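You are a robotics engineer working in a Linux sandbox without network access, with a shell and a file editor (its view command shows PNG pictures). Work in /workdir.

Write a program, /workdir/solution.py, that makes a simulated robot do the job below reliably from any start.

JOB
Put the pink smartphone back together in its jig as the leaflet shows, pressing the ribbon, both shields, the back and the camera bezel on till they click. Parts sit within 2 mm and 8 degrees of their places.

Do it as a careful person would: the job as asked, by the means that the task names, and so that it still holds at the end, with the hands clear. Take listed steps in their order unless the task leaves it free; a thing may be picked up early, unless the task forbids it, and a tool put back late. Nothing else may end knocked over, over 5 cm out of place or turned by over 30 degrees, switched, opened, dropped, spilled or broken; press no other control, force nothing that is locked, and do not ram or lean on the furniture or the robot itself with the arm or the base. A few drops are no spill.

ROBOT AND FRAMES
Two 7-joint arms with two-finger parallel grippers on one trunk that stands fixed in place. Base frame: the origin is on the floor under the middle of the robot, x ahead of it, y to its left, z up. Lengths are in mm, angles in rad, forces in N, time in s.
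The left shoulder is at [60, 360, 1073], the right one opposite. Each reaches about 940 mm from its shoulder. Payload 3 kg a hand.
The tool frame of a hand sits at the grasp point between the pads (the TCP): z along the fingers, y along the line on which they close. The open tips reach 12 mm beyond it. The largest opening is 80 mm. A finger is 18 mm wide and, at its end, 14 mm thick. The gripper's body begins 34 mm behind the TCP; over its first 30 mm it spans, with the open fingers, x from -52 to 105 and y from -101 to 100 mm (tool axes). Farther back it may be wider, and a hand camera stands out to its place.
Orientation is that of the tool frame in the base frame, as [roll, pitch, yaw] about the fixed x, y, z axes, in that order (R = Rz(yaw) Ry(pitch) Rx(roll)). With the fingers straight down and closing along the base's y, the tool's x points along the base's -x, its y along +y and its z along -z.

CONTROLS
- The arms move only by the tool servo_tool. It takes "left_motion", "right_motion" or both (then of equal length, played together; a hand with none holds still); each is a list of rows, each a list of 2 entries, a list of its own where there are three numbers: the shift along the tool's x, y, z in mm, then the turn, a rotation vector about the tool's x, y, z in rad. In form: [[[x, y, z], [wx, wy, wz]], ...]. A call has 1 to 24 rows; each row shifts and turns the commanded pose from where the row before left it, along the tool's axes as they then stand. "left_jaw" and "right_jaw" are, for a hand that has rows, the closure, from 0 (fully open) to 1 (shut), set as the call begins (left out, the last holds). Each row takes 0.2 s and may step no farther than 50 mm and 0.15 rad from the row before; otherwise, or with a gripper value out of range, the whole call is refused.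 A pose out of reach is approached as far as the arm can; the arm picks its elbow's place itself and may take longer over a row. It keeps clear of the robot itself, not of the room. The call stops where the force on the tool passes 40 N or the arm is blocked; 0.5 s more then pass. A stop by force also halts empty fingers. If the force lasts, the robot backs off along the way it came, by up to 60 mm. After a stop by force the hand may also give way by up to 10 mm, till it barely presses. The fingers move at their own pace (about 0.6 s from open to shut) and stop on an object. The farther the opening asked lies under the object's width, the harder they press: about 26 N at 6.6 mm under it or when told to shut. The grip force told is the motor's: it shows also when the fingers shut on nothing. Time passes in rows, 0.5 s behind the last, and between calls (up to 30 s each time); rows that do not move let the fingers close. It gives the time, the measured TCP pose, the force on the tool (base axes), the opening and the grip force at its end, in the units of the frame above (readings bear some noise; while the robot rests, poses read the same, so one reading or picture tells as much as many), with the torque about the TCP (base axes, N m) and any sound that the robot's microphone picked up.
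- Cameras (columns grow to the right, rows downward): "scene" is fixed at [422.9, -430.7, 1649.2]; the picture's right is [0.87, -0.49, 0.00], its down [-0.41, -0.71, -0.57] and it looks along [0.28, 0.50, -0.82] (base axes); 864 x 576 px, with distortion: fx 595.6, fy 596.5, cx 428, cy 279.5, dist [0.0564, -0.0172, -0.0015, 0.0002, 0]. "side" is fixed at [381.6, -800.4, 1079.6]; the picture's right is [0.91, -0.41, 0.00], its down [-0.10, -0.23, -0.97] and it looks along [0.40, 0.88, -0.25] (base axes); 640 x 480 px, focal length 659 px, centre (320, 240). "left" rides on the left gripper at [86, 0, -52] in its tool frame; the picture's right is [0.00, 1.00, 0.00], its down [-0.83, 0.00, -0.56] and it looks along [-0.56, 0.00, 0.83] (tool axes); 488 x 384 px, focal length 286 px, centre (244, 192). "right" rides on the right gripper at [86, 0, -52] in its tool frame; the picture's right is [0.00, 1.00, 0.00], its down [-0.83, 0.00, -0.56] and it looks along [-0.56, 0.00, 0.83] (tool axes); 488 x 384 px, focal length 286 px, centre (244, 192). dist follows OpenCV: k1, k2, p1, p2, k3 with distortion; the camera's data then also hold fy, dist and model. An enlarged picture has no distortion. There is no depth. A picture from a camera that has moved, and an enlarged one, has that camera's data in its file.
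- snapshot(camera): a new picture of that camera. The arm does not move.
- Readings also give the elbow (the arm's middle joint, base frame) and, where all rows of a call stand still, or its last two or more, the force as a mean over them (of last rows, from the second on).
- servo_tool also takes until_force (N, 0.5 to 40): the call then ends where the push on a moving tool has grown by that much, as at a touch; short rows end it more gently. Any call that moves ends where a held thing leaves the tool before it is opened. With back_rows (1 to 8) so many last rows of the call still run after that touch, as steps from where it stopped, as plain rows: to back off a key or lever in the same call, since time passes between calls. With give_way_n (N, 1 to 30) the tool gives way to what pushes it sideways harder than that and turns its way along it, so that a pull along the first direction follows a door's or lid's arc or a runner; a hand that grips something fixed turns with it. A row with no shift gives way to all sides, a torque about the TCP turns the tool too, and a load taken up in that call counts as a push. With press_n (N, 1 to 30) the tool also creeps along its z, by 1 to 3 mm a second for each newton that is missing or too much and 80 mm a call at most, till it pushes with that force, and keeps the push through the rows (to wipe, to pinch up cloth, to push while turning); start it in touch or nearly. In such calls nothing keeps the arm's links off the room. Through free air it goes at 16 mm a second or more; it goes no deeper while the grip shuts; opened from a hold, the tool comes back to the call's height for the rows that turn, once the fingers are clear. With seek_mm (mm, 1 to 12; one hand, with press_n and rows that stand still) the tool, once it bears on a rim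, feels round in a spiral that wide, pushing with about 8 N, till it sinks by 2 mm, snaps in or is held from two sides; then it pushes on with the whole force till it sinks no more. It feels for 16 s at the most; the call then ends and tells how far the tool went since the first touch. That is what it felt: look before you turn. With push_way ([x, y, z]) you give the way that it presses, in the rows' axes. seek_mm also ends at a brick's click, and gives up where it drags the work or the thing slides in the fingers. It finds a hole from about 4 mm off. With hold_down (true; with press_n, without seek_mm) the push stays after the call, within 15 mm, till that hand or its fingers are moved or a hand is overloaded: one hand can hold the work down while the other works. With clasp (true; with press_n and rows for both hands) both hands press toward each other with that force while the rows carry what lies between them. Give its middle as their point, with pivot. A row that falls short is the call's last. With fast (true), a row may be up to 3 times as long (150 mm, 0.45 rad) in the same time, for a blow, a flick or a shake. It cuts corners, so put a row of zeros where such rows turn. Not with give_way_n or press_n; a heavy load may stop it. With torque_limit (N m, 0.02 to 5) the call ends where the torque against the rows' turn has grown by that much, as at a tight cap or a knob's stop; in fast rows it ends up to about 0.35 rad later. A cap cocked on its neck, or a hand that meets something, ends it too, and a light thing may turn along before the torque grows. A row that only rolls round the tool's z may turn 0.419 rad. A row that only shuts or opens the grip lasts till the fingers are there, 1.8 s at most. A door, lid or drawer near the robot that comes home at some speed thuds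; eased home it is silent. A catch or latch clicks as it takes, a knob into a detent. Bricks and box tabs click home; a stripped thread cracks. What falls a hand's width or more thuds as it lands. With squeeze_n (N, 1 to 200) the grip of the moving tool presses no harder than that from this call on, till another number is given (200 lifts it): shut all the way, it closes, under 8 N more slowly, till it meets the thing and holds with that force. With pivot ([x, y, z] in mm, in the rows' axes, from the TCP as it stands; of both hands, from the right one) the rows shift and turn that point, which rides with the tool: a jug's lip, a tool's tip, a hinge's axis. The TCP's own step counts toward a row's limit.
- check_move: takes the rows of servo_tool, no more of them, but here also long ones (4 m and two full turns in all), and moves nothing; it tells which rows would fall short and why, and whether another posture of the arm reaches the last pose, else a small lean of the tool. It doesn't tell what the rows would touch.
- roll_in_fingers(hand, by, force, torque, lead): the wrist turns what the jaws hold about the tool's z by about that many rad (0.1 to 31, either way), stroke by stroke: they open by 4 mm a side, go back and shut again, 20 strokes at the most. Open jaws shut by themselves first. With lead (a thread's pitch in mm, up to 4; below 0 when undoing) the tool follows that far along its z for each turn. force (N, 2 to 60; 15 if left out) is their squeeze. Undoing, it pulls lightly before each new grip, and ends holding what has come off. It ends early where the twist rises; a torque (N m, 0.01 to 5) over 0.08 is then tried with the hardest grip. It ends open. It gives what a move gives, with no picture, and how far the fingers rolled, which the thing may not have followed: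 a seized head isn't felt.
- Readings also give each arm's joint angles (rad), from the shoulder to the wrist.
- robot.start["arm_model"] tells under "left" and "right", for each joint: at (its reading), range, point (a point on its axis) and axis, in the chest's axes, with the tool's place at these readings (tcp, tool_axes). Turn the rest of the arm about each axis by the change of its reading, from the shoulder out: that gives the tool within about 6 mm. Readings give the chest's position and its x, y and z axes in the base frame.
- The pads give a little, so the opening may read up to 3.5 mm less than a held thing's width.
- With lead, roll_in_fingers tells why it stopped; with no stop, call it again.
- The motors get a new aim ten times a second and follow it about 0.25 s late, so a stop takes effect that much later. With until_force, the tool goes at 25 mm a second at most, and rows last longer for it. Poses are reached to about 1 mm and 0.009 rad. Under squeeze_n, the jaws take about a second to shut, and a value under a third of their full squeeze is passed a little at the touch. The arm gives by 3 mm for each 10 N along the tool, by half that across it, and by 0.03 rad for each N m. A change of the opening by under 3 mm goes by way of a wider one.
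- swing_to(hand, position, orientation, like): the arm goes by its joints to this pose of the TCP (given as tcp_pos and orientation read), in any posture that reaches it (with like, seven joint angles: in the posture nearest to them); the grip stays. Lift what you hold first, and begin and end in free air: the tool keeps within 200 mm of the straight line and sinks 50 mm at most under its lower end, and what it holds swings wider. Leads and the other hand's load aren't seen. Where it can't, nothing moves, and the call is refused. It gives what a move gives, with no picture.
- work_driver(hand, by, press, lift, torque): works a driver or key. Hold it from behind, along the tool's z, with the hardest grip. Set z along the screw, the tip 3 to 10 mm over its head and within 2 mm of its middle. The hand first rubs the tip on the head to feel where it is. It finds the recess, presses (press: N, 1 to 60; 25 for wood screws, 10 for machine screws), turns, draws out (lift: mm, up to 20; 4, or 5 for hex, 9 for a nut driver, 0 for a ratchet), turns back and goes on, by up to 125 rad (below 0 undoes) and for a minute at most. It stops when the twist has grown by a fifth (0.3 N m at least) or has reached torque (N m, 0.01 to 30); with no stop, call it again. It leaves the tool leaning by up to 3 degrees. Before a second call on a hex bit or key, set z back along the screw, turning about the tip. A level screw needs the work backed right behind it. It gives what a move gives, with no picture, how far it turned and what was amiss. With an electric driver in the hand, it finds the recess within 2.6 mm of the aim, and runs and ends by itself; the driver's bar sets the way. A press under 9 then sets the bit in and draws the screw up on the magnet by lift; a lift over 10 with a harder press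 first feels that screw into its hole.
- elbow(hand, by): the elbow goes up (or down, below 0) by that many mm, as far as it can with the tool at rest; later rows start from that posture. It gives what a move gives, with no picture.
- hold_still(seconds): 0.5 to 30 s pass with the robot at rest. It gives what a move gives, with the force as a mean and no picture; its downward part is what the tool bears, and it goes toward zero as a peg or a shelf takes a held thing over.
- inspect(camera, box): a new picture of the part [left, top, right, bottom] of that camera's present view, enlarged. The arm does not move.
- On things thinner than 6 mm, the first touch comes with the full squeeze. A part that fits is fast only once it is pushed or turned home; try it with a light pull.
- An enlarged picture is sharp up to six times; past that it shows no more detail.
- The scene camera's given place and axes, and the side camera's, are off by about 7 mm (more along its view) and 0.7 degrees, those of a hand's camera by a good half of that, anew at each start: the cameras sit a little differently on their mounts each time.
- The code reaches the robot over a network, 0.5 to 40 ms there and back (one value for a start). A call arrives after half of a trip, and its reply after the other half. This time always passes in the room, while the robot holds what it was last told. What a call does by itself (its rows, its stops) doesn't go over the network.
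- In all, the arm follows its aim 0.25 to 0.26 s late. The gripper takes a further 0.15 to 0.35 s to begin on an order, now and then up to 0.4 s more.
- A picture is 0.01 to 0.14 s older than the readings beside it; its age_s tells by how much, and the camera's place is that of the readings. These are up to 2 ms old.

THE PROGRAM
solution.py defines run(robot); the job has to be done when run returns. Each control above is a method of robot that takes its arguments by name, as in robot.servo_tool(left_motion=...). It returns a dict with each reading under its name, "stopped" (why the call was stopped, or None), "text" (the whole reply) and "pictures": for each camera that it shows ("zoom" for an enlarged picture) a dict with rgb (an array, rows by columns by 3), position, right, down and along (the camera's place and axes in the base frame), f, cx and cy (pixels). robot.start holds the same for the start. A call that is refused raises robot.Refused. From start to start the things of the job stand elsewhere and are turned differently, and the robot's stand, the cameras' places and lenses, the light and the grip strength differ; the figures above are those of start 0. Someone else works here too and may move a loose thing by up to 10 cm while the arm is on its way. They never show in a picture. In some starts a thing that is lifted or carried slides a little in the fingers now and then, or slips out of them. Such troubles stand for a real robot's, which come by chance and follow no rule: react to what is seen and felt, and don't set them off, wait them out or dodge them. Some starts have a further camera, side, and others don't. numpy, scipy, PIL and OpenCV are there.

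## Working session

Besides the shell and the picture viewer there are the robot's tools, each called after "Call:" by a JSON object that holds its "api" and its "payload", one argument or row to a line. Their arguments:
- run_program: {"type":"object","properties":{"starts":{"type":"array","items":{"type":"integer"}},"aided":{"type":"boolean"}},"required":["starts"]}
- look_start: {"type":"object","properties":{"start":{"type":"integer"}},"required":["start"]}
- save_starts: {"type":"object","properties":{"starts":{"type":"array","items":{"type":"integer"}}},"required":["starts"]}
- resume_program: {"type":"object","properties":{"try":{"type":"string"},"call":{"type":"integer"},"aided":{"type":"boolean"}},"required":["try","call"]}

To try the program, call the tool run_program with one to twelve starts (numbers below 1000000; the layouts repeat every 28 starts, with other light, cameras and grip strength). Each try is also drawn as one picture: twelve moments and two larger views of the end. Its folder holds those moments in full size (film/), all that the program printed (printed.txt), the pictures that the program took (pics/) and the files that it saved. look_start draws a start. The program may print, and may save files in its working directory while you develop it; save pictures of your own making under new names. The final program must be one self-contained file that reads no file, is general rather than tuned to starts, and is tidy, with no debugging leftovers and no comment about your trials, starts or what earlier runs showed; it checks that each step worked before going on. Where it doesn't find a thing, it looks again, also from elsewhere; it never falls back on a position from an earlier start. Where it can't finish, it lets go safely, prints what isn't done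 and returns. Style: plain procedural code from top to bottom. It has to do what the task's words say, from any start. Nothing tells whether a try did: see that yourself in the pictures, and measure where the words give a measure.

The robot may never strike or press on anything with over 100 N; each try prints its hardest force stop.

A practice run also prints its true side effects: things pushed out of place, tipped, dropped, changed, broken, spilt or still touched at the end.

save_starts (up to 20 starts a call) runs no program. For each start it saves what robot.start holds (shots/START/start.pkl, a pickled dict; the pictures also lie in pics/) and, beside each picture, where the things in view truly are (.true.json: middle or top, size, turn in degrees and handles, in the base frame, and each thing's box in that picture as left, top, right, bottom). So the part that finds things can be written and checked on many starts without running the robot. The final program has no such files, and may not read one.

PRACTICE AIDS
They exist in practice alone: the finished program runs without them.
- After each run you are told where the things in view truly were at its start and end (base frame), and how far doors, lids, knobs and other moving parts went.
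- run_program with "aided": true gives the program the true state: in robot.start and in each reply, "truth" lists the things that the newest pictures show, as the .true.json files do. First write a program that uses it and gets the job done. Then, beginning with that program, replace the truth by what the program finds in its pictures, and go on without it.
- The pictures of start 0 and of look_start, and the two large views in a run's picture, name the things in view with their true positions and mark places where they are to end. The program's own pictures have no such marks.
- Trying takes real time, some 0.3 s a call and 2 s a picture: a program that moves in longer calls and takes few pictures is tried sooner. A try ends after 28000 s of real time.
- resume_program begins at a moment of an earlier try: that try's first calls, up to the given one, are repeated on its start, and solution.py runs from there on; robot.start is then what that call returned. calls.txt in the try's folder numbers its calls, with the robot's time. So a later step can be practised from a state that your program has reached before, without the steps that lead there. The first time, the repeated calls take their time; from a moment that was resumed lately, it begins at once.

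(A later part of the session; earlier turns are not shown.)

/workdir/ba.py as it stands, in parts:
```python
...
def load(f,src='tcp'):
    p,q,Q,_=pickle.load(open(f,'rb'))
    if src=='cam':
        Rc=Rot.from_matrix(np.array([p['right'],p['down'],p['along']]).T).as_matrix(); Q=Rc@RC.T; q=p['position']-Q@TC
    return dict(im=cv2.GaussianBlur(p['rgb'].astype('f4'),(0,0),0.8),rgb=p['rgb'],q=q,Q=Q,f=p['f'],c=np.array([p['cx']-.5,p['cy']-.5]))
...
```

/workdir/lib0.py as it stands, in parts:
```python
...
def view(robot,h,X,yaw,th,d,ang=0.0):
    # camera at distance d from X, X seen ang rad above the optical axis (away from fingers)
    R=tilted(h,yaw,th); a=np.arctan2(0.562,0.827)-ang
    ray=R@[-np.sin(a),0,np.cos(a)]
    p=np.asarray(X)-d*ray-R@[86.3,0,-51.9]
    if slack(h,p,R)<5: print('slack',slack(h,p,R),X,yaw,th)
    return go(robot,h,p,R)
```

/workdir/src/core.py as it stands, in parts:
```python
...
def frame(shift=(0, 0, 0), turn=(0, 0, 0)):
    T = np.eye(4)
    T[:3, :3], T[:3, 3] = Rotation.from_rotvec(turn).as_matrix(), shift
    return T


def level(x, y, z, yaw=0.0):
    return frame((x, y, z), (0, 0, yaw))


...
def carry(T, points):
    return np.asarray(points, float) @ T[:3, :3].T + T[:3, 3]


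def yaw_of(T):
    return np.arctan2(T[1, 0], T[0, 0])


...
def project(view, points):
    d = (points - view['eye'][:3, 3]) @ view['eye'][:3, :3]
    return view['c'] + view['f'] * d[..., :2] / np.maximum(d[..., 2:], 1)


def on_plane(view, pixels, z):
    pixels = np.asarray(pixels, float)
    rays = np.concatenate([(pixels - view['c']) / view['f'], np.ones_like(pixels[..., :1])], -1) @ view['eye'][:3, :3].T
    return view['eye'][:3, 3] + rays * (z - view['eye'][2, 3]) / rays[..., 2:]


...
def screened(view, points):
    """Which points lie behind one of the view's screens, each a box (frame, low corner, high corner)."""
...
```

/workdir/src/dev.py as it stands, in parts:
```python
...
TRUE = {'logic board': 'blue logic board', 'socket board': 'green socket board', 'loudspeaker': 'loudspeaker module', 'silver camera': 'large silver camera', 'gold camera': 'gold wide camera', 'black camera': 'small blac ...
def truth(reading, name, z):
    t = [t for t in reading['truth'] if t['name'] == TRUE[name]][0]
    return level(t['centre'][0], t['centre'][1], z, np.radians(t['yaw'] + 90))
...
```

View /workdir/v/a.png

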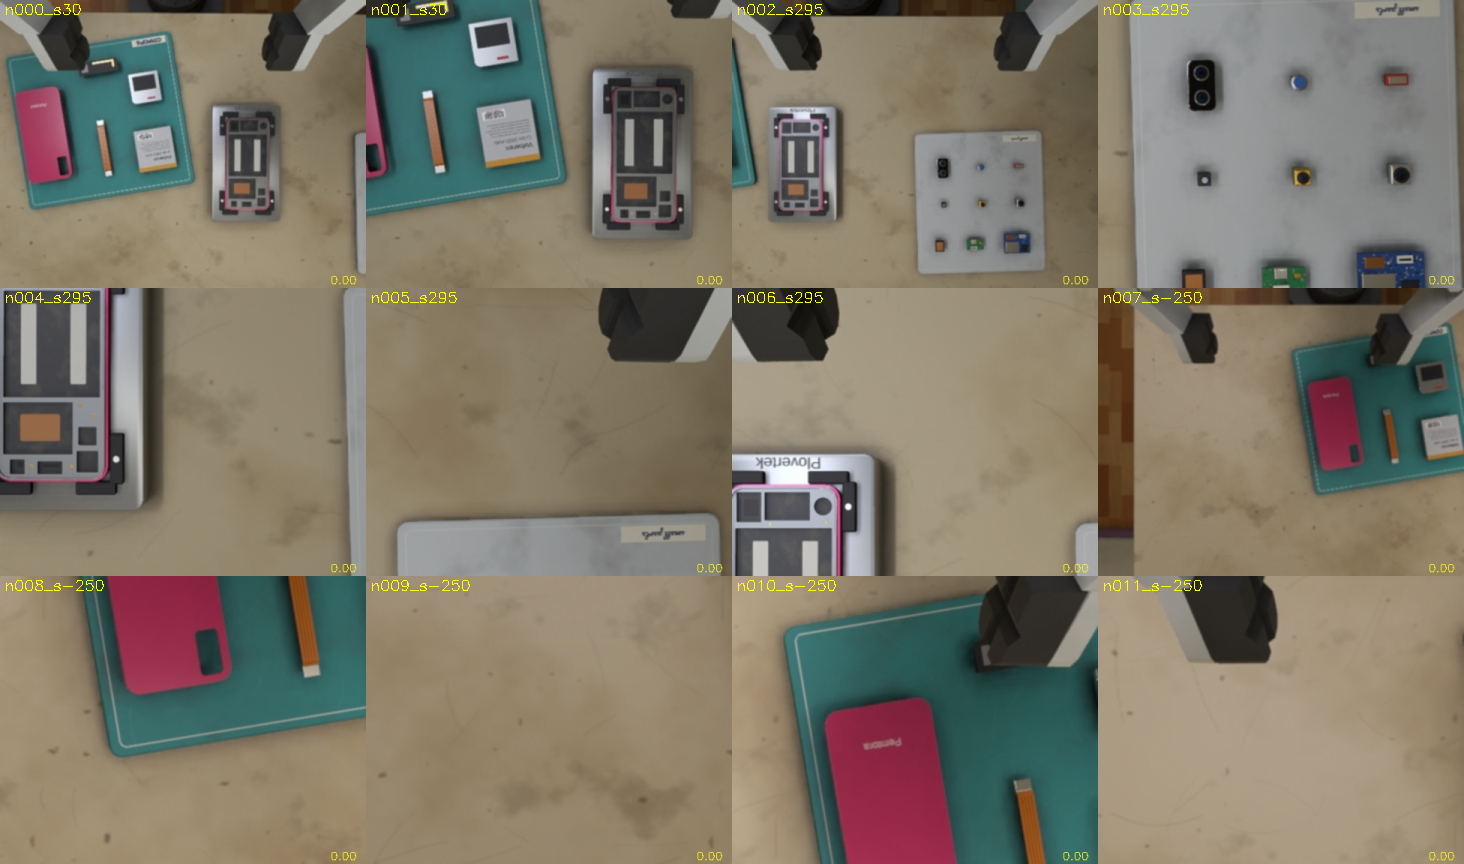

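View /workdir/v/b.png

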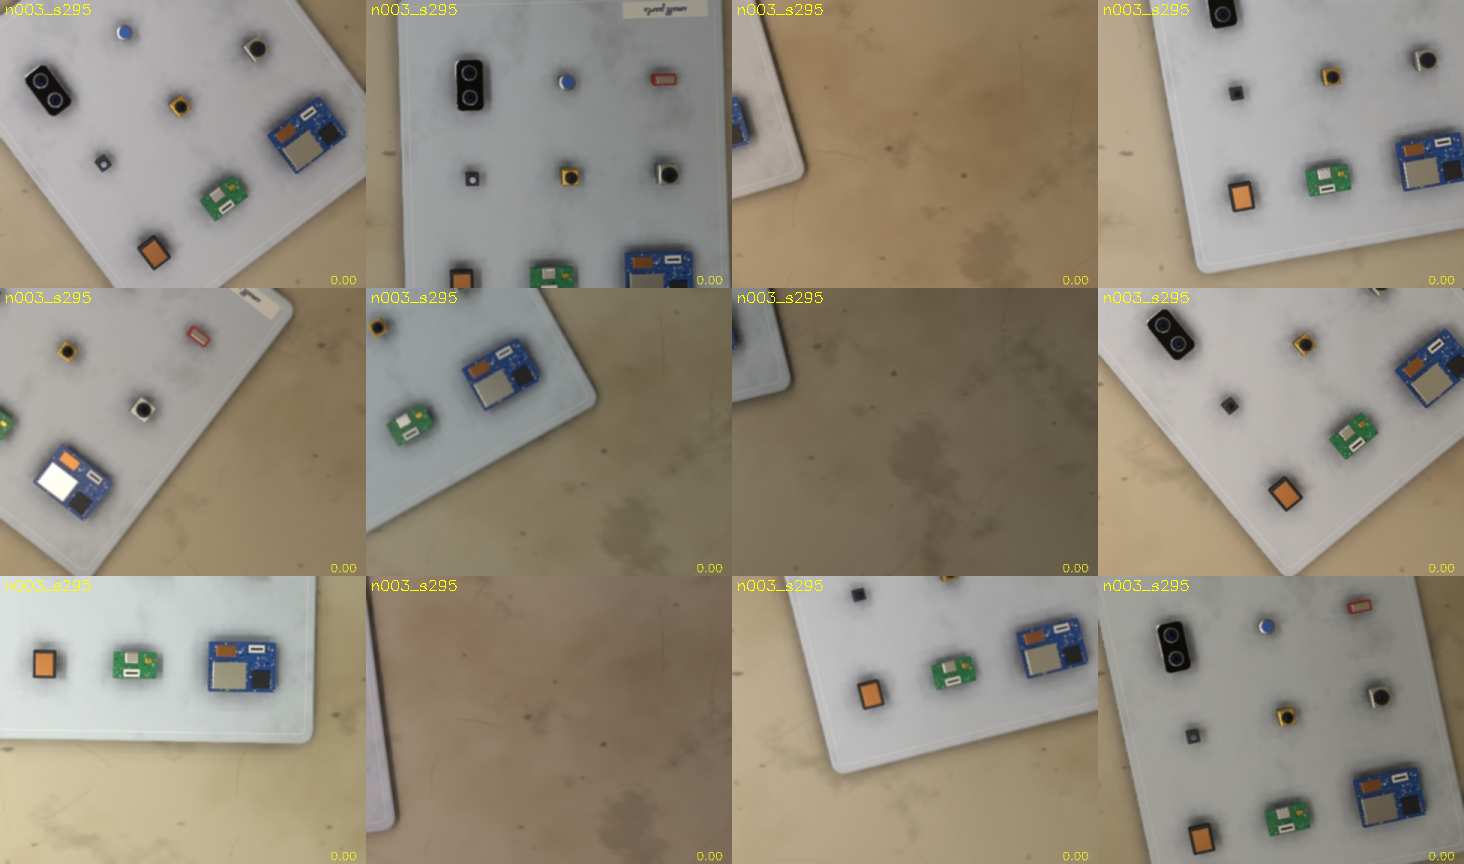

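```bash
mkdir -p /workdir/f && cd /workdir && cat > f/1data.py <<'EOF'
import cv2
import numpy as np
from scipy.optimize import least_squares
from scipy.spatial.transform import Rotation

# ---------------------------------------------------------------- the kit
# A thing's frame has its origin in the middle of its underside (the chassis: of its deck), x towards
# the phone's top and z up.
# Each part, in the leaflet's order: length, width, height, its place in the chassis' frame, the
# height of the fingertips over its underside, and in how many turns it looks the same.
PARTS = {'logic board': (30, 40, 2.3, (37.5, -8, -2), -.4, 1),
         'gold camera': (10, 10, 5.2, (42, 21, -2), 1.3, 4),
         'silver camera': (12, 12, 5.2, (57, 21, -2), 1.3, 4),
         'earpiece': (7, 14, 3.2, (60.5, -1, -2), .6, 2),
         'black camera': (8, 8, 3.9, (60, -20, -2), .6, 4),
         'socket board': (16, 26, 2.3, (-56, 2, -2), -.4, 1),
         'loudspeaker': (17, 14, 3.7, (-55.5, -20.5, -2), .8, 2),
         'coin motor': (10, 10, 3.4, (-56, 23, -2), .6, 360),
         'battery': (62, 56, 3.6, (-12, 0, -2), .6, 1),
         'ribbon': (85, 10, .6, (-12.5, 0, 2.3), -1, 2),
         'lower shield': (20, 60, 3, (-56, 0, 0), .2, 1),
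         'upper shield': (45, 44, 3, (43.4, -8, 0), .2, 1),
         'back': (138, 66, 5, (0, 0, 0), .5, 1),
         'bezel': (31, 17, 2.7, (49.9, 21.1, 3.8), .3, 2)}
CLICKING = ('ribbon', 'lower shield', 'upper shield', 'back', 'bezel')
TABLE, POSTS, DECK = 740, 13, 19  # the table's height; over it the boards' posts and the chassis' deck

# Outlines from above: x, y, length, width (0: a circle), z of the foot, z of the top, contrast,
# corner radius, colour. Contrast is 1 where the inside is darker, -1 where it is lighter, -2 where
# it is less pink, 0 where it may be either, and None where the edge isn't used for measuring.
BLACK, DARK, STEEL, WHITE = (18, 18, 22), (50, 50, 55), (160, 160, 162), (215, 215, 215)
GOLD, COPPER, RED, PINK = (190, 145, 45), (190, 112, 58), (175, 50, 45), (190, 45, 100)
OUTLINES = {
    'chassis': [(0, 0, 138, 66, 0, 0, None, 9, PINK), (0, 0, 135.05, 63.05, 0, .8, -2, 9, (135, 138, 145))] + [
        (*place[:2], length + .6, (width + .6) * (turns < 360), 0, 0, 1, 1.2, (60, 62, 68))
        for length, width, _, place, _, turns in PARTS.values() if place[2] < 0] + [
        (37.5, -7.9, 16, 23.6, -2, -2, -1, 1.5, COPPER), (-11.95, 14.56, 47.6, 9.1, -2, -2, -1, 1.5, WHITE),
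        (-11.95, -14.72, 47.6, 9.1, -2, -2, -1, 1.5, WHITE)],
    'logic board': [(0, 0, 30, 40, .3, 1.1, 0, 1.5, (40, 78, 145)), (-11.05, 8, 4.5, 9.5, 2.15, 2.15, -1, .6, WHITE),
                    (-11.05, 8, 1.5, 7.45, 2.3, 2.3, 1, .4, DARK), (5, -8, 15.7, 19.7, 2.15, 2.25, 0, 1, STEEL),
                    (7, 11, 11, 11, 1.55, 1.8, 0, 1, DARK), (-9.6, -10, 6.8, 11.7, 1.95, 1.95, 0, 1, COPPER)],
    'socket board': [(0, 0, 15.9, 25.9, .1, 1.05, 0, 1.2, (50, 135, 80)), (4.5, -2, 4.45, 9.45, 2.15, 2.15, -1, .6, WHITE),
                     (4.5, -2, 1.5, 7.45, 2.3, 2.3, 1, .4, DARK), (-3, 8, 2.7, 3.7, 1.95, 1.95, 0, .7, GOLD),
                     (-4.5, -2, 7, 8.5, 2.3, 2.3, None, 1, STEEL)],
    'loudspeaker': [(0, 0, 16.8, 13.8, .45, 2.95, 1, 1.5, DARK), (0, 0, 12.95, 9.7, 3.7, 3.7, -1, 1, COPPER)],
    'silver camera': [(0, 0, 11.8, 11.8, .8, 3.7, 0, 1.2, STEEL), (0, 0, 9.47, 0, 4.4, 5.2, 1, 0, DARK),
                      (0, 0, 6.55, 0, 5.15, 5.15, 1, 0, BLACK)],
    'gold camera': [(0, 0, 9.8, 9.8, .8, 3.7, 0, 1.2, GOLD), (0, 0, 7.48, 0, 4.4, 5.2, 1, 0, DARK),
                    (0, 0, 5.16, 0, 5.15, 5.15, 1, 0, BLACK)],
    'black camera': [(0, 0, 7.8, 7.8, .2, 2.5, 1, 1.2, DARK), (0, 0, 3.83, 0, 3.87, 3.87, 1, 0, DARK)],
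    'earpiece': [(0, 0, 6.8, 13.8, .4, 2.5, 0, 1.2, RED), (0, 0, 4.15, 10.5, 3.2, 3.2, 0, .8, (150, 140, 135))],
    'coin motor': [(0, 0, 9.8, 0, .2, 3.1, 0, 0, STEEL), (0, 0, 7.17, 0, 3.35, 3.35, 0, 0, (65, 105, 185))],
    'bezel': [(0, 0, 30, 16, 2.66, 2.66, 1, 4.6, BLACK), (7.3, 0, 9.1, 0, 2.72, 2.72, -1, 0, DARK),
              (-7.3, 0, 9.1, 0, 2.72, 2.72, -1, 0, DARK)],
    'battery': [(0, 0, 62, 56, 3.3, 3.4, 0, 2, (180, 180, 182)), (27.8, 0, 6.4, 56, 3.6, 3.6, None, 0, GOLD),
                (-21.2, -11.55, 8.75, 23.05, 3.62, 3.62, -1, 1, STEEL)],
    'ribbon': [(0, 0, 85, 10, .6, .6, 0, 9, COPPER), (39, 0, 6.9, 9.9, -.4, -.4, 0, 1, STEEL),
               (-39, 0, 6.9, 9.9, -.4, -.4, 0, 1, STEEL)],
    'upper shield': [(0, 0, 44.9, 44, 2.85, 2.95, 0, 6.5, STEEL), (-7, 0, 22, 34, 3, 3, 1, 1, DARK),
                     (17.05, 7, 3, 12, 3, 3, 0, .6, RED)],
    'lower shield': [(0, 0, 20, 60, 2.7, 3, 0, 6, (40, 42, 46)), (0, -20.5, 12, 10, 3.3, 3.3, -1, 1, STEEL),
                     (-6, 7.7, 3.05, 32, 3.25, 3.25, -1, 1.4, GOLD), (0, 22.2, 10, 3, 3.25, 3.25, None, 0, GOLD)],
    'back': [(0, 0, 138, 66, 4.2, 5, 0, 11, PINK), (49.9, 21.1, 28.2, 14.2, 4.8, 4.8, 0, 3.5, (70, 95, 95))]}
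EOF
cat > t6.py <<'EOF'
import glob,pickle,time,sys
s=open('src/core.py').read()
exec(s); exec(open('src/dev.py').read()); exec(open('f/1data.py').read())
def ld(f):
    v,T,more=pickle.load(open(f,'rb')); v['image']=cv2.imdecode(v['image'],1)[...,::-1].astype('f4').copy(); return v,T
def tones(image):
    r, g, b = np.log(image + 30).transpose(2, 0, 1)
    return np.dstack([(r + g + b) / 3, 1.5 * (r - g), (r + g) / 2 - b]).astype('f4')
def painted(name, scale):
    _, _, length, width = OUTLINES[name][0][:4]
    x, y = np.meshgrid(*[(np.arange(4 * n) - 2 * n + .5) / 4 / scale for n in (round((side + 6) * scale) for side in (length, width or length))])
    image = np.full((*x.shape, 3), 165 if max(length,width) < 42 else 110, 'f4')
    for u, v, length, width, _, _, _, corner, colour in OUTLINES[name]:
        corner = min(corner / 2, length / 4, width / 4) if width else length / 2
        dx, dy = abs(x - u) - length / 2 + corner, abs(y - v) - (width or length) / 2 + corner
        image[np.hypot(np.maximum(dx, 0), np.maximum(dy, 0)) <= corner + 1e-6] = colour
    return cv2.GaussianBlur(tones(cv2.resize(image, None, fx=.25, fy=.25, interpolation=cv2.INTER_AREA)), (0, 0), .7)
def spot(view, name, z):
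    size = max(OUTLINES[name][0][2:4]); scale = 4.5 / size ** .45
    turns = PARTS[name][5] if name in PARTS else 1
    pattern = painted(name, scale); power = (pattern.var((0, 1)) * pattern[..., 0].size).sum()
    H, W = view['image'].shape[:2]
    corners = on_plane(view, [(0, 0), (W, 0), (0, H), (W, H)], z)
    zoom = view['f'] / (view['eye'][2, 3] - z) / scale
    image = tones(cv2.GaussianBlur(view['image'], (0, 0), .5 * zoom))
    grid = np.dstack(np.meshgrid(np.arange(2, W, 4), np.arange(2, H, 4)))
    hidden = screened(view, on_plane(view, grid, z).reshape(-1, 3)).reshape(grid.shape[:2])
    plain = np.median(image, (0, 1))
    image[cv2.resize(hidden.astype('u1'), (W, H), interpolation=cv2.INTER_NEAREST) > 0] = plain
    best = (0, None)
    count = int(np.ceil(np.pi * size * scale / 2 / turns))
    for yaw in np.arange(count) * 2 * np.pi / turns / count:
        T = level(0, 0, z, yaw); c = carry(np.linalg.inv(T), corners)
        T = T @ frame((*c.min(0)[:2], 0)); extent = np.maximum((np.ptp(c, axis=0)[:2] * scale).astype(int), pattern.shape[1::-1])
        square = np.array([(0, 0), (1, 0), (0, 1), (1, 1)]) * extent
        warp = cv2.getPerspectiveTransform(project(view, carry(T, np.c_[square / scale, np.zeros(4)])).astype('f4'), square.astype('f4'))
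        flat = cv2.warpPerspective(image, warp, tuple(map(int, extent)), borderValue=plain.tolist())
        score = cv2.matchTemplate(flat, pattern, cv2.TM_CCOEFF_NORMED) * np.clip(cv2.matchTemplate(flat, pattern, cv2.TM_CCOEFF) / power / .6, 0, 1)
        _, top, _, where = cv2.minMaxLoc(score)
        if top > best[0]:
            best = (top, T @ frame((*((np.array(where) + (np.array(pattern.shape[1::-1]) - 1) / 2) / scale), 0)))
    return best
if __name__=='__main__':
  res={}
  for d in sorted(glob.glob('runs/029_start*')):
    tr=pickle.load(open(d+'/truth.pkl','rb')); V=[ld(f)[0] for f in sorted(glob.glob(d+'/n*.pkl'))]
    t0=time.time(); line=[]
    for name in ['chassis']+list(PARTS):
        if TRUE[name] not in tr: continue
        t=tr[TRUE[name]]; size=max(OUTLINES[name][0][2:4])
        idx=[0,1] if name=='chassis' else [7] if size>42 else [2,3,4,5,6] if size>25 else [3,4,5,6]
        good,bad=0,0; by=None
        for i in idx:
            sc,T=spot(V[i],name,759 if name=='chassis' else 753+PARTS[name][2]*.8)
            if T is None: continue
            per=360/(PARTS[name][5] if name in PARTS else 1)
            dy=(np.degrees(yaw_of(T))-t['yaw']-90+per/2)%per-per/2
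            if np.linalg.norm(T[:2,3]-t['centre'][:2])<14:
                if sc>good: good,by=sc,dy
            else: bad=max(bad,sc)
        res.setdefault(name,[]).append('%2d/%2d%s'%(good*100,bad*100,'(%d)'%by if by is not None and abs(by)>8 else ''))
    print(d,round(time.time()-t0,1),end='; ',flush=True)
  print()
  for n in res: print('%-14s'%n,' '.join(res[n]))
EOF
python3 t6.py
```

```text
runs/029_start12 61.1; runs/029_start14 58.5; runs/029_start18 62.5; runs/029_start20 67.6; runs/029_start22 62.5; runs/029_start25 60.5; runs/029_start26 63.9; runs/029_start27 62.3; runs/029_start5 55.3; 
Still running in the background as job /tmp/bash_jobs.1000/6866f00ce05f (pid 3723).
```

```bash
cat /tmp/bash_jobs.1000/6866f00ce05f/stdout | tail -16; cd /workdir; python3 - <<'EOF'
import cv2,numpy as np,time
print(cv2.getNumThreads())
a=np.random.rand(450,450,3).astype('f4'); b=np.random.rand(24,24,3).astype('f4')
for m in (cv2.TM_CCOEFF_NORMED,cv2.TM_CCOEFF,cv2.TM_CCORR):
    t=time.time()
    for i in range(10): cv2.matchTemplate(a,b,m)
    print(m,(time.time()-t)*100,'ms')
a1=a[...,0].copy();b1=b[...,0].copy()
t=time.time()
for i in range(10): cv2.matchTemplate(a1,b1,cv2.TM_CCORR)
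print((time.time()-t)*100)
t=time.time()
for i in range(10): cv2.warpPerspective(a,np.eye(3),(450,450))
print((time.time()-t)*100)
t=time.time()
for i in range(10): np.median(a,(0,1))
print((time.time()-t)*100)
EOF
```

```text
runs/029_start12 61.1; runs/029_start14 58.5; runs/029_start18 62.5; runs/029_start20 67.6; runs/029_start22 62.5; runs/029_start25 60.5; runs/029_start26 63.9; runs/029_start27 62.3; runs/029_start5 55.3; runs/029_start6 61.5; runs/029_start7 63.5; runs/029_start9 62.8; 
chassis        74/ 0 78/ 0 77/ 0 76/ 0 73/ 0 77/ 0 83/ 0 77/ 0 78/ 0 77/ 0 63/ 0 71/ 0
logic board    85/25 75/13 75/19 81/19 62/25 86/23 83/ 4 84/18 87/21 55/16 87/21 87/15
gold camera    89/56 83/45 82/71 88/41 90/60 90/ 0 84/26 90/68 93/36 80/28 88/63 87/42
silver camera  92/67 90/70(-40) 90/51(-29)  0/96 89/96(12) 93/93(-41) 90/38(-26) 92/95(25)  0/96 88/53  0/97 90/67(-37)
earpiece       93/39 88/19 69/26 84/38 87/19 69/31 61/33 90/41 88/44 65/22 82/29 91/21
black camera    0/91  0/92  0/89 95/94 94/87 90/91  0/89 94/89 96/82  0/89 95/88 89/84
socket board   86/21 66/19 61/10 86/18 55/14 67/ 7 74/ 9 89/20 91/17 45/ 8 88/18 84/20
loudspeaker    88/43 73/27(82) 74/29 89/45 88/59 79/53 75/62 90/44 91/49 73/37 93/43 88/43
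coin motor     89/15 88/18 75/44 92/41 87/42 79/42 73/33 90/38 90/43 74/ 9 91/44 88/22
battery        78/ 0 73/ 0 73/ 0  0/68 76/ 0 72/ 0 76/ 0 75/ 0 67/ 0  0/71 68/ 0 66/ 0
ribbon         84/ 0 90/ 0 90/ 0 89/ 0 87/ 0 88/ 0 87/ 0 89/ 0 88/ 0 87/ 0 89/ 0 87/ 0
lower shield   55/ 0  0/35  0/35 41/ 0 56/ 0  0/40 50/ 0  0/38 55/ 0 47/ 0 55/ 0 53/ 0
upper shield   82/ 0  0/68 77/ 0 65/ 0 78/ 0 74/ 0 79/ 0 74/ 0 72/ 0 74/ 0 72/ 0 73/ 0
back           84/ 0 88/ 0 89/ 0 88/ 0 89/ 0 85/ 0 79/ 0 89/ 0 90/ 0 75/ 0 81/ 0 78/ 0
bezel          88/38 90/42 37/45 92/38 88/39 83/34 36/62(-68) 90/37 88/42 40/58 87/64 88/38
2
5 31.454086303710938 ms
4 25.85322856903076 ms
2 23.366165161132812 ms
2.7988433837890625
2.0434141159057617
9.415149688720703
```

```bash
cd /workdir && ls && cat src/core.py
```

```text
an1.py
an2.py
an3.py
an4.py
an5.py
an6.py
ba.py
ba2.py
ba3.py
cal12.npy
cal12.py
cal12b.py
cal12n.npy
cal8.npy
f
lay.py
lay2.py
layouts.pkl
lib0.py
mont.py
o1.py
o2.py
off.py
pics
pm.py
pm2.py
runs
shots
solution.py
src
start0
t1.py
t2.py
t3.py
t4.py
t5.py
t6.py
v
import cv2
import numpy as np
from scipy.optimize import least_squares
from scipy.spatial.transform import Rotation

# ---------------------------------------------------------------- what the things look like
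# A thing's frame: origin in the middle of its underside (the chassis: of its deck), x towards the
# phone's top, z up. An outline is (x, y, length, width, foot z, top z, contrast, corner radius);
# width 0 means a circle. Contrast is 1 where the inside is darker, -1 where lighter, 0 if either.
POCKETS = {'silver camera': (57, 21, 12.6, 12.6), 'gold camera': (42, 21, 10.6, 10.6),
           'earpiece': (60.5, -1, 7.6, 14.6), 'black camera': (60, -20, 8.6, 8.6),
           'logic board': (37.5, -8, 30.6, 40.6), 'battery': (-12, 0, 62.6, 56.6),
           'socket board': (-56, 2, 16.6, 26.6), 'loudspeaker': (-55.5, -20.5, 17.6, 14.6),
           'coin motor': (-56, 23, 10.6, 0)}
OUTLINES = {
    'chassis': [(*p, 0, 0, 1, 1.2) for p in POCKETS.values()] + [
        (37.5, -7.9, 16, 23.6, -2, -2, -1, 1.5), (-11.95, 14.56, 47.6, 9.1, -2, -2, -1, 1.5),
        (-11.95, -14.72, 47.6, 9.1, -2, -2, -1, 1.5), (0, 0, 135.05, 63.05, 0, .8, -2, 9)],
    'logic board': [(0, 0, 30, 40, .3, 1.1, 0, 1.5), (-11.05, 8, 4.5, 9.5, 2.15, 2.15, -1, .6),
                    (-11.05, 8, 1.5, 7.45, 2.3, 2.3, 1, .4), (5, -8, 15.7, 19.7, 2.15, 2.25, 0, 1),
                    (7, 11, 11, 11, 1.55, 1.8, 0, 1), (-9.6, -10, 6.8, 11.7, 1.95, 1.95, 0, 1)],
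    'socket board': [(0, 0, 15.9, 25.9, .1, 1.05, 0, 1.2), (4.5, -2, 4.45, 9.45, 2.15, 2.15, -1, .6),
                     (4.5, -2, 1.5, 7.45, 2.3, 2.3, 1, .4), (-3, 8, 2.7, 3.7, 1.95, 1.95, 0, .7)],
    'loudspeaker': [(0, 0, 16.8, 13.8, .45, 2.95, 1, 1.5), (0, 0, 12.95, 9.7, 3.7, 3.7, -1, 1)],
    'silver camera': [(0, 0, 11.8, 11.8, .8, 3.7, 0, 1.2), (0, 0, 9.47, 0, 4.4, 5.2, 1, 0),
                      (0, 0, 6.55, 0, 5.15, 5.15, 1, 0)],
    'gold camera': [(0, 0, 9.8, 9.8, .8, 3.7, 0, 1.2), (0, 0, 7.48, 0, 4.4, 5.2, 1, 0),
                    (0, 0, 5.16, 0, 5.15, 5.15, 1, 0)],
    'black camera': [(0, 0, 7.8, 7.8, .2, 2.5, 1, 1.2), (0, 0, 3.83, 0, 3.87, 3.87, 1, 0)],
    'earpiece': [(0, 0, 6.8, 13.8, .4, 2.5, 0, 1.2), (0, 0, 4.15, 10.5, 3.2, 3.2, 0, .8)],
    'coin motor': [(0, 0, 9.8, 0, .2, 3.1, 0, 0), (0, 0, 7.17, 0, 3.35, 3.35, 0, 0)],
    'bezel': [(0, 0, 30, 16, 2.66, 2.66, 1, 4.6), (7.3, 0, 9.1, 0, 2.72, 2.72, -1, 0),
              (-7.3, 0, 9.1, 0, 2.72, 2.72, -1, 0)],
    'battery': [(0, 0, 62, 56, 3.3, 3.4, 0, 2), (-21.2, -11.55, 8.75, 23.05, 3.62, 3.62, -1, 1)],
    'ribbon': [(0, 0, 85, 10, .6, .6, 0, 9), (39, 0, 6.9, 9.9, -.4, -.4, 0, 1), (-39, 0, 6.9, 9.9, -.4, -.4, 0, 1)],
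    'upper shield': [(0, 0, 44.9, 44, 2.85, 2.95, 0, 6.5), (-7, 0, 22, 34, 3, 3, 1, 1), (17.05, 7, 3, 12, 3, 3, 0, .6)],
    'lower shield': [(0, 0, 20, 60, 2.7, 3, 0, 6), (0, -20.5, 12, 10, 3.3, 3.3, -1, 1),
                     (-6, 7.7, 3.05, 32, 3.25, 3.25, -1, 1.4)],
    'back': [(0, 0, 138, 66, 4.2, 5, 0, 11), (49.9, 21.1, 28.2, 14.2, 4.8, 4.8, 0, 3.5)]}

MOUNT = np.array([[0, -.8271, -.562, 86.3], [1, 0, 0, 0], [0, -.562, .8271, -51.9], [0, 0, 0, 1]])
STILL = [[0, 0, 0], [0, 0, 0]]
now = {'reading': None, 'camera': {'left': MOUNT, 'right': MOUNT}, 'gaps': {'left': [], 'right': []}}


# ---------------------------------------------------------------- frames
def frame(shift=(0, 0, 0), turn=(0, 0, 0)):
    T = np.eye(4)
    T[:3, :3], T[:3, 3] = Rotation.from_rotvec(turn).as_matrix(), shift
    return T


def level(x, y, z, yaw=0.0):
    return frame((x, y, z), (0, 0, yaw))


def apart(A, B):
    """Shift and rotation vector that lead from frame A to frame B, in A's axes."""
    D = np.linalg.inv(A) @ B
    return np.r_[D[:3, 3], Rotation.from_matrix(D[:3, :3]).as_rotvec()]


def carry(T, points):
    return np.asarray(points, float) @ T[:3, :3].T + T[:3, 3]


def yaw_of(T):
    return np.arctan2(T[1, 0], T[0, 0])


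def raised(T, height):
    return frame((0, 0, height)) @ T


def leaning(lean):
    """Tool frame with the fingers down, leaning along +x, and the camera on that side."""
    return frame(turn=(0, -lean, 0)) @ np.diag([1., -1, -1, 1])


# ---------------------------------------------------------------- moving
def tool(hand):
    T, reading = np.eye(4), now['reading']
    T[:3, :3] = Rotation.from_euler('xyz', reading[hand + '_orientation']).as_matrix()
    T[:3, 3] = reading[hand + '_tcp_pos']
    return T


def rows_between(A, B, step, turn=0.12):
    d = apart(A, B)
    count = max(1, int(np.ceil(max(np.linalg.norm(d[:3]) / step, np.linalg.norm(d[3:]) / turn))))
    return [[Rotation.from_rotvec(-d[3:] * i / count).apply(d[:3] / count).tolist(), (d[3:] / count).tolist()]
            for i in range(count)]


def play(robot, hand, rows, jaw=None, **options):
    if jaw is not None:
        options[hand + '_jaw'] = float(np.clip(1 - jaw / 80, 0, 1))
    for i in range(0, len(rows), 24):
        now['reading'] = robot.servo_tool(**{hand + '_motion': rows[i:i + 24]}, **options)
        if now['reading']['stopped']:
            break
    return now['reading']


def move(robot, hand, *poses, step=40, **options):
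    rows, at = [], tool(hand)
    for pose in poses:
        rows, at = rows + rows_between(at, pose, step), pose
    return play(robot, hand, rows + [STILL], **options)


# ---------------------------------------------------------------- seeing
def shoot(robot, hand, point, span):
    """An enlarged picture of the hand's camera, about span mm high round the point."""
    d = carry(np.linalg.inv(tool(hand) @ now['camera'][hand]), point)
    half = np.clip(143 * span / d[2], 32, 192) * np.array([488 / 384, 1])
    middle = np.clip([244, 192] + 286 * d[:2] / d[2], half, [488, 384] - half)
    box = [int(round(v)) for v in (*(middle - half), *(middle + half))]
    picture = robot.inspect(camera=hand, box=box)['pictures']['zoom']
    given = np.eye(4)
    given[:3, :3] = Rotation.from_matrix(np.array([picture[k] for k in ('right', 'down', 'along')]).T).as_matrix()
    given[:3, 3] = picture['position']
    # The camera's place is a second reading of the hand: average the two, less their steady difference.
    pose, second = tool(hand), given @ np.linalg.inv(MOUNT)
    gaps = now['gaps'][hand]
    gaps.append(np.r_[second[:3, 3] - pose[:3, 3], Rotation.from_matrix(second[:3, :3] @ pose[:3, :3].T).as_rotvec()])
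    d = (gaps[-1] - np.mean(gaps[-30:], 0)) / 2
    pose[:3, :3], pose[:3, 3] = Rotation.from_rotvec(d[3:]).as_matrix() @ pose[:3, :3], pose[:3, 3] + d[:3]
    gap = now['reading'][hand + '_grip_width'] / 2 - .6
    fingers = [(pose @ frame(turn=(0, 0, side)), low, high) for side in (0, np.pi) for low, high in
               (((-9.6, gap, -9), (9.6, gap + 16, 12.3)), ((-13, gap, -60), (13, gap + 26, -8)))]
    return {'image': cv2.GaussianBlur(picture['rgb'].astype('f4'), (0, 0), .9), 'tool': pose, 'screens': fingers,
            'eye': pose @ now['camera'][hand], 'f': picture['f'], 'c': np.array([picture['cx'], picture['cy']]) - .5}


def project(view, points):
    d = (points - view['eye'][:3, 3]) @ view['eye'][:3, :3]
    return view['c'] + view['f'] * d[..., :2] / np.maximum(d[..., 2:], 1)


def on_plane(view, pixels, z):
    pixels = np.asarray(pixels, float)
    rays = np.concatenate([(pixels - view['c']) / view['f'], np.ones_like(pixels[..., :1])], -1) @ view['eye'][:3, :3].T
    return view['eye'][:3, 3] + rays * (z - view['eye'][2, 3]) / rays[..., 2:]


def sample(image, pixels):
    pixels = pixels.astype('f4')
    return cv2.remap(image, pixels[..., 0], pixels[..., 1], cv2.INTER_LINEAR, borderMode=cv2.BORDER_REPLICATE)


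def screened(view, points):
    """Which points lie behind one of the view's screens, each a box (frame, low corner, high corner)."""
    hidden = np.zeros(len(points), bool)
    for T, low, high in view['screens']:
        back = np.linalg.inv(T)
        eye = carry(back, view['eye'][:3, 3])
        a, b = ((np.array(corner) - eye) / (carry(back, points) - eye + 1e-9) for corner in (low, high))
        enter, leave = np.minimum(a, b).max(1), np.maximum(a, b).min(1)
        hidden |= (enter < leave) & (enter < 1) & (leave > 0)
    return hidden


def contour(view, outlines, T, margin=6):
    """Points along the outlines as the view sees them: own coordinates, pixels, normals, contrast."""
    found = []
    for x, y, length, width, foot, top, contrast, corner in outlines:
        if width == 0:
            for a in np.arange(36) * np.pi / 18:
                found.append((x + length / 2 * np.cos(a), y + length / 2 * np.sin(a), foot, top, np.cos(a), np.sin(a), contrast))
            continue
        for nx, ny, side in ((1, 0, width), (-1, 0, width), (0, 1, length), (0, -1, length)):
            run = side - 2 * corner
            for t in np.linspace(-run / 2, run / 2, int(2.5 * np.sqrt(run)) + 1) if run > 0 else ():
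                found.append((x + nx * length / 2 + t * ny, y + ny * width / 2 + t * nx, foot, top, nx, ny, contrast))
    found = np.array(found)
    facing = ((carry(np.linalg.inv(T), view['eye'][:3, 3])[:2] - found[:, :2]) * found[:, 4:6]).sum(1) > 0
    points = np.c_[found[:, :2], np.where(facing, found[:, 2], found[:, 3])]
    pixels = project(view, carry(T, points))
    along = project(view, carry(T, points + .1 * np.c_[-found[:, 5], found[:, 4], 0 * facing])) - pixels
    normals = along[:, ::-1] * [-1, 1] / np.linalg.norm(along, axis=1, keepdims=True)
    inside = ((pixels > margin) & (pixels < np.array(view['image'].shape[1::-1]) - 1 - margin)).all(1)
    inside &= ~screened(view, carry(T, points))
    return points[inside], pixels[inside], normals[inside], found[inside, 6]


def steps(profile, contrast):
    lighter, greener = profile.sum(-1) / np.sqrt(3), (profile[..., 1] - profile[..., 0]) / np.sqrt(2)
    return np.where(contrast == 0, np.linalg.norm(profile, axis=-1),
                    np.sign(contrast) * np.where(abs(contrast) == 1, lighter, greener))


def edges(view, pixels, normals, contrast, reach):
    """The strongest edge across each contour point: its offset in pixels and its strength."""
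    s = np.arange(-reach - 1.5, reach + 1.6, .5)
    line = pixels[:, None] + s[:, None] * normals[:, None]
    across = (normals[:, ::-1] * [1, -1])[:, None]
    profile = sum(sample(view['image'], line + k * across) for k in (-2, -1, 0, 1, 2)) / 5
    g = steps(profile[:, 4:] - profile[:, :-4], contrast[:, None]) / 2
    a, b, c = g[:, :-2], g[:, 1:-1], g[:, 2:]
    peaks = np.where((b >= a) & (b >= c), b, 0)
    i, k = np.arange(len(g)), np.argmax(peaks * (1 - .5 * (s[3:-3] / reach) ** 2), 1)
    fine = .25 * (a - c)[i, k] / np.minimum((a - 2 * b + c)[i, k], -1e-6)
    return s[3:-3][k] + np.clip(fine, -.5, .5), peaks[i, k]


def search(view, outlines, T, shift, turn):
    """The level pose within shift mm and turn rad of T at which the outlines best lie on edges."""
    scale = view['f'] / np.linalg.norm(view['eye'][:3, 3] - T[:3, 3])
    small = cv2.GaussianBlur(view['image'], (0, 0), 1.3)[::2, ::2]
    gy, gx = np.gradient(small, axis=(0, 1))
    reach, maps = int(shift * scale / 2) + 1, {}
    for k in range(16):
        g = gx * np.cos(k * np.pi / 8) + gy * np.sin(k * np.pi / 8)
        sideways = np.linalg.norm(gy * np.cos(k * np.pi / 8) - gx * np.sin(k * np.pi / 8), axis=2)
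        for contrast in {abs(o[6]) for o in outlines}:
            strength = np.maximum(steps(g, np.array(contrast)) - sideways, 0)
            maps[contrast, k] = np.pad(strength / (strength + 12), reach + 1).astype('f4')
    size = max(np.hypot(abs(o[0]) + o[2] / 2, abs(o[1]) + o[3] / 2) for o in outlines)
    count = int(np.ceil(turn * min(size * scale, 250) / 3))
    best = (-1, T)
    for angle in np.linspace(-turn, turn, 2 * count + 1):
        turned = T @ level(0, 0, 0, angle)
        _, pixels, normals, contrast = contour(view, outlines, turned)
        normals = normals * np.where(contrast < 0, -1, 1)[:, None]
        bins = np.round(np.arctan2(normals[:, 1], normals[:, 0]) * 8 / np.pi).astype(int) % 16
        total = np.zeros((2 * reach + 1, 2 * reach + 1), 'f4')
        for (u, v), k, c in zip(np.round(pixels / 2).astype(int) + 1, bins, contrast):
            total += maps[abs(c), k][v:v + 2 * reach + 1, u:u + 2 * reach + 1]
        _, score, _, where = cv2.minMaxLoc(total / max(len(pixels), 1))
        if score > best[0] and len(pixels):
            middle = pixels.mean(0)
            ends = on_plane(view, [middle, middle + 2 * (np.array(where) - reach)], T[2, 3])
            best = (score, frame(ends[1] - ends[0]) @ turned)
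    return best[1]


def refine(view, outlines, T, spread, reaches=(6, 4, 2.5, 2)):
    """Fit the pose to the edges, kept near T by spread (mm and rad). Also the share of edges that fit."""
    spread, d, share = np.array(spread, float), np.zeros(6), 0.0
    for reach in reaches:
        points, pixels, normals, contrast = contour(view, outlines, T @ frame(d[:3], d[3:]))
        if len(points) < 12:
            return T, 0.0
        offset, strength = edges(view, pixels, normals, contrast, reach)
        nudged = d + np.diag([1e-3] * 3 + [1e-5] * 3)
        J = np.array([((project(view, carry(T @ frame(e[:3], e[3:]), points)) - pixels) * normals).sum(1) / (e - d).sum()
                      for e in nudged]).T
        change, clear = np.zeros(6), np.clip((strength - 1.5) / 6, 0, 1)
        for _ in range(6):
            w = clear / (1 + ((offset - J @ change) / (reach / 4)) ** 2) / 1.5 ** 2
            change = np.linalg.solve(J.T @ (J * w[:, None]) + np.diag(spread ** -2), J.T @ (w * offset) - d / spread ** 2)
        d = d + change
        share = np.mean((abs(offset - J @ change) < 1.2) & (strength > 3))
    return T @ frame(d[:3], d[3:]), share


LYING = (5, 5, .08, .001, .001, .2)


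def locate(view, outlines, T, shift=3.0, turn=.06, spread=LYING):
    return refine(view, outlines, search(view, outlines, T, shift, turn), spread)


def look_from(robot, hand, point, yaw, lean, distance):
    """Put the hand where its camera looks straight at the point."""
    eye = level(0, 0, 0, yaw) @ leaning(lean) @ now['camera'][hand]
    eye[:3, 3] = np.asarray(point) - distance * eye[:3, 2]
    return move(robot, hand, eye @ np.linalg.inv(now['camera'][hand]))


def calibrate(robot, hand, chassis, postures):
    """Find how the hand's camera really sits, and the chassis, from several views of the chassis."""
    views, seen = [], []
    for yaw, lean in postures:
        look_from(robot, hand, chassis[:3, 3], yaw, lean, 160)
        view = shoot(robot, hand, chassis[:3, 3], 135)
        pose = search(view, OUTLINES['chassis'], chassis, 22, .06)
        pose, _ = refine(view, OUTLINES['chassis'], pose, (20, 20, 20, .03, .03, .1), (12, 10, 8, 6))
        pose, share = refine(view, OUTLINES['chassis'], pose, (20, 20, 20, .03, .03, .1), (4, 3, 2, 2))
        note('cal', view, OUTLINES['chassis'], pose, share)
        if share > .6:
            views.append(view)
            seen.append(np.linalg.inv(view['eye']) @ pose)

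    def misfit(x):
        camera, thing = MOUNT @ frame(x[:3], x[3:6]), level(*x[6:])
        return np.concatenate([apart(thing, v['tool'] @ camera @ s) / [.13, .13, .1, .0012, .0012, .0008]
                               for v, s in zip(views, seen)] + [x[:6] / [5, 5, 5, .008, .008, .008]])

    fit = least_squares(misfit, np.r_[np.zeros(6), chassis[:3, 3], yaw_of(chassis)], x_scale='jac', loss='soft_l1', f_scale=2)
    now['camera'][hand] = MOUNT @ frame(fit.x[:3], fit.x[3:6])
    say('calibrated', hand, now['camera'][hand][:3, 3] - MOUNT[:3, 3], fit.x[3:6] * 1000, fit.x[6:], np.sqrt(np.mean(fit.fun ** 2)))
    return level(*fit.x[6:])
```

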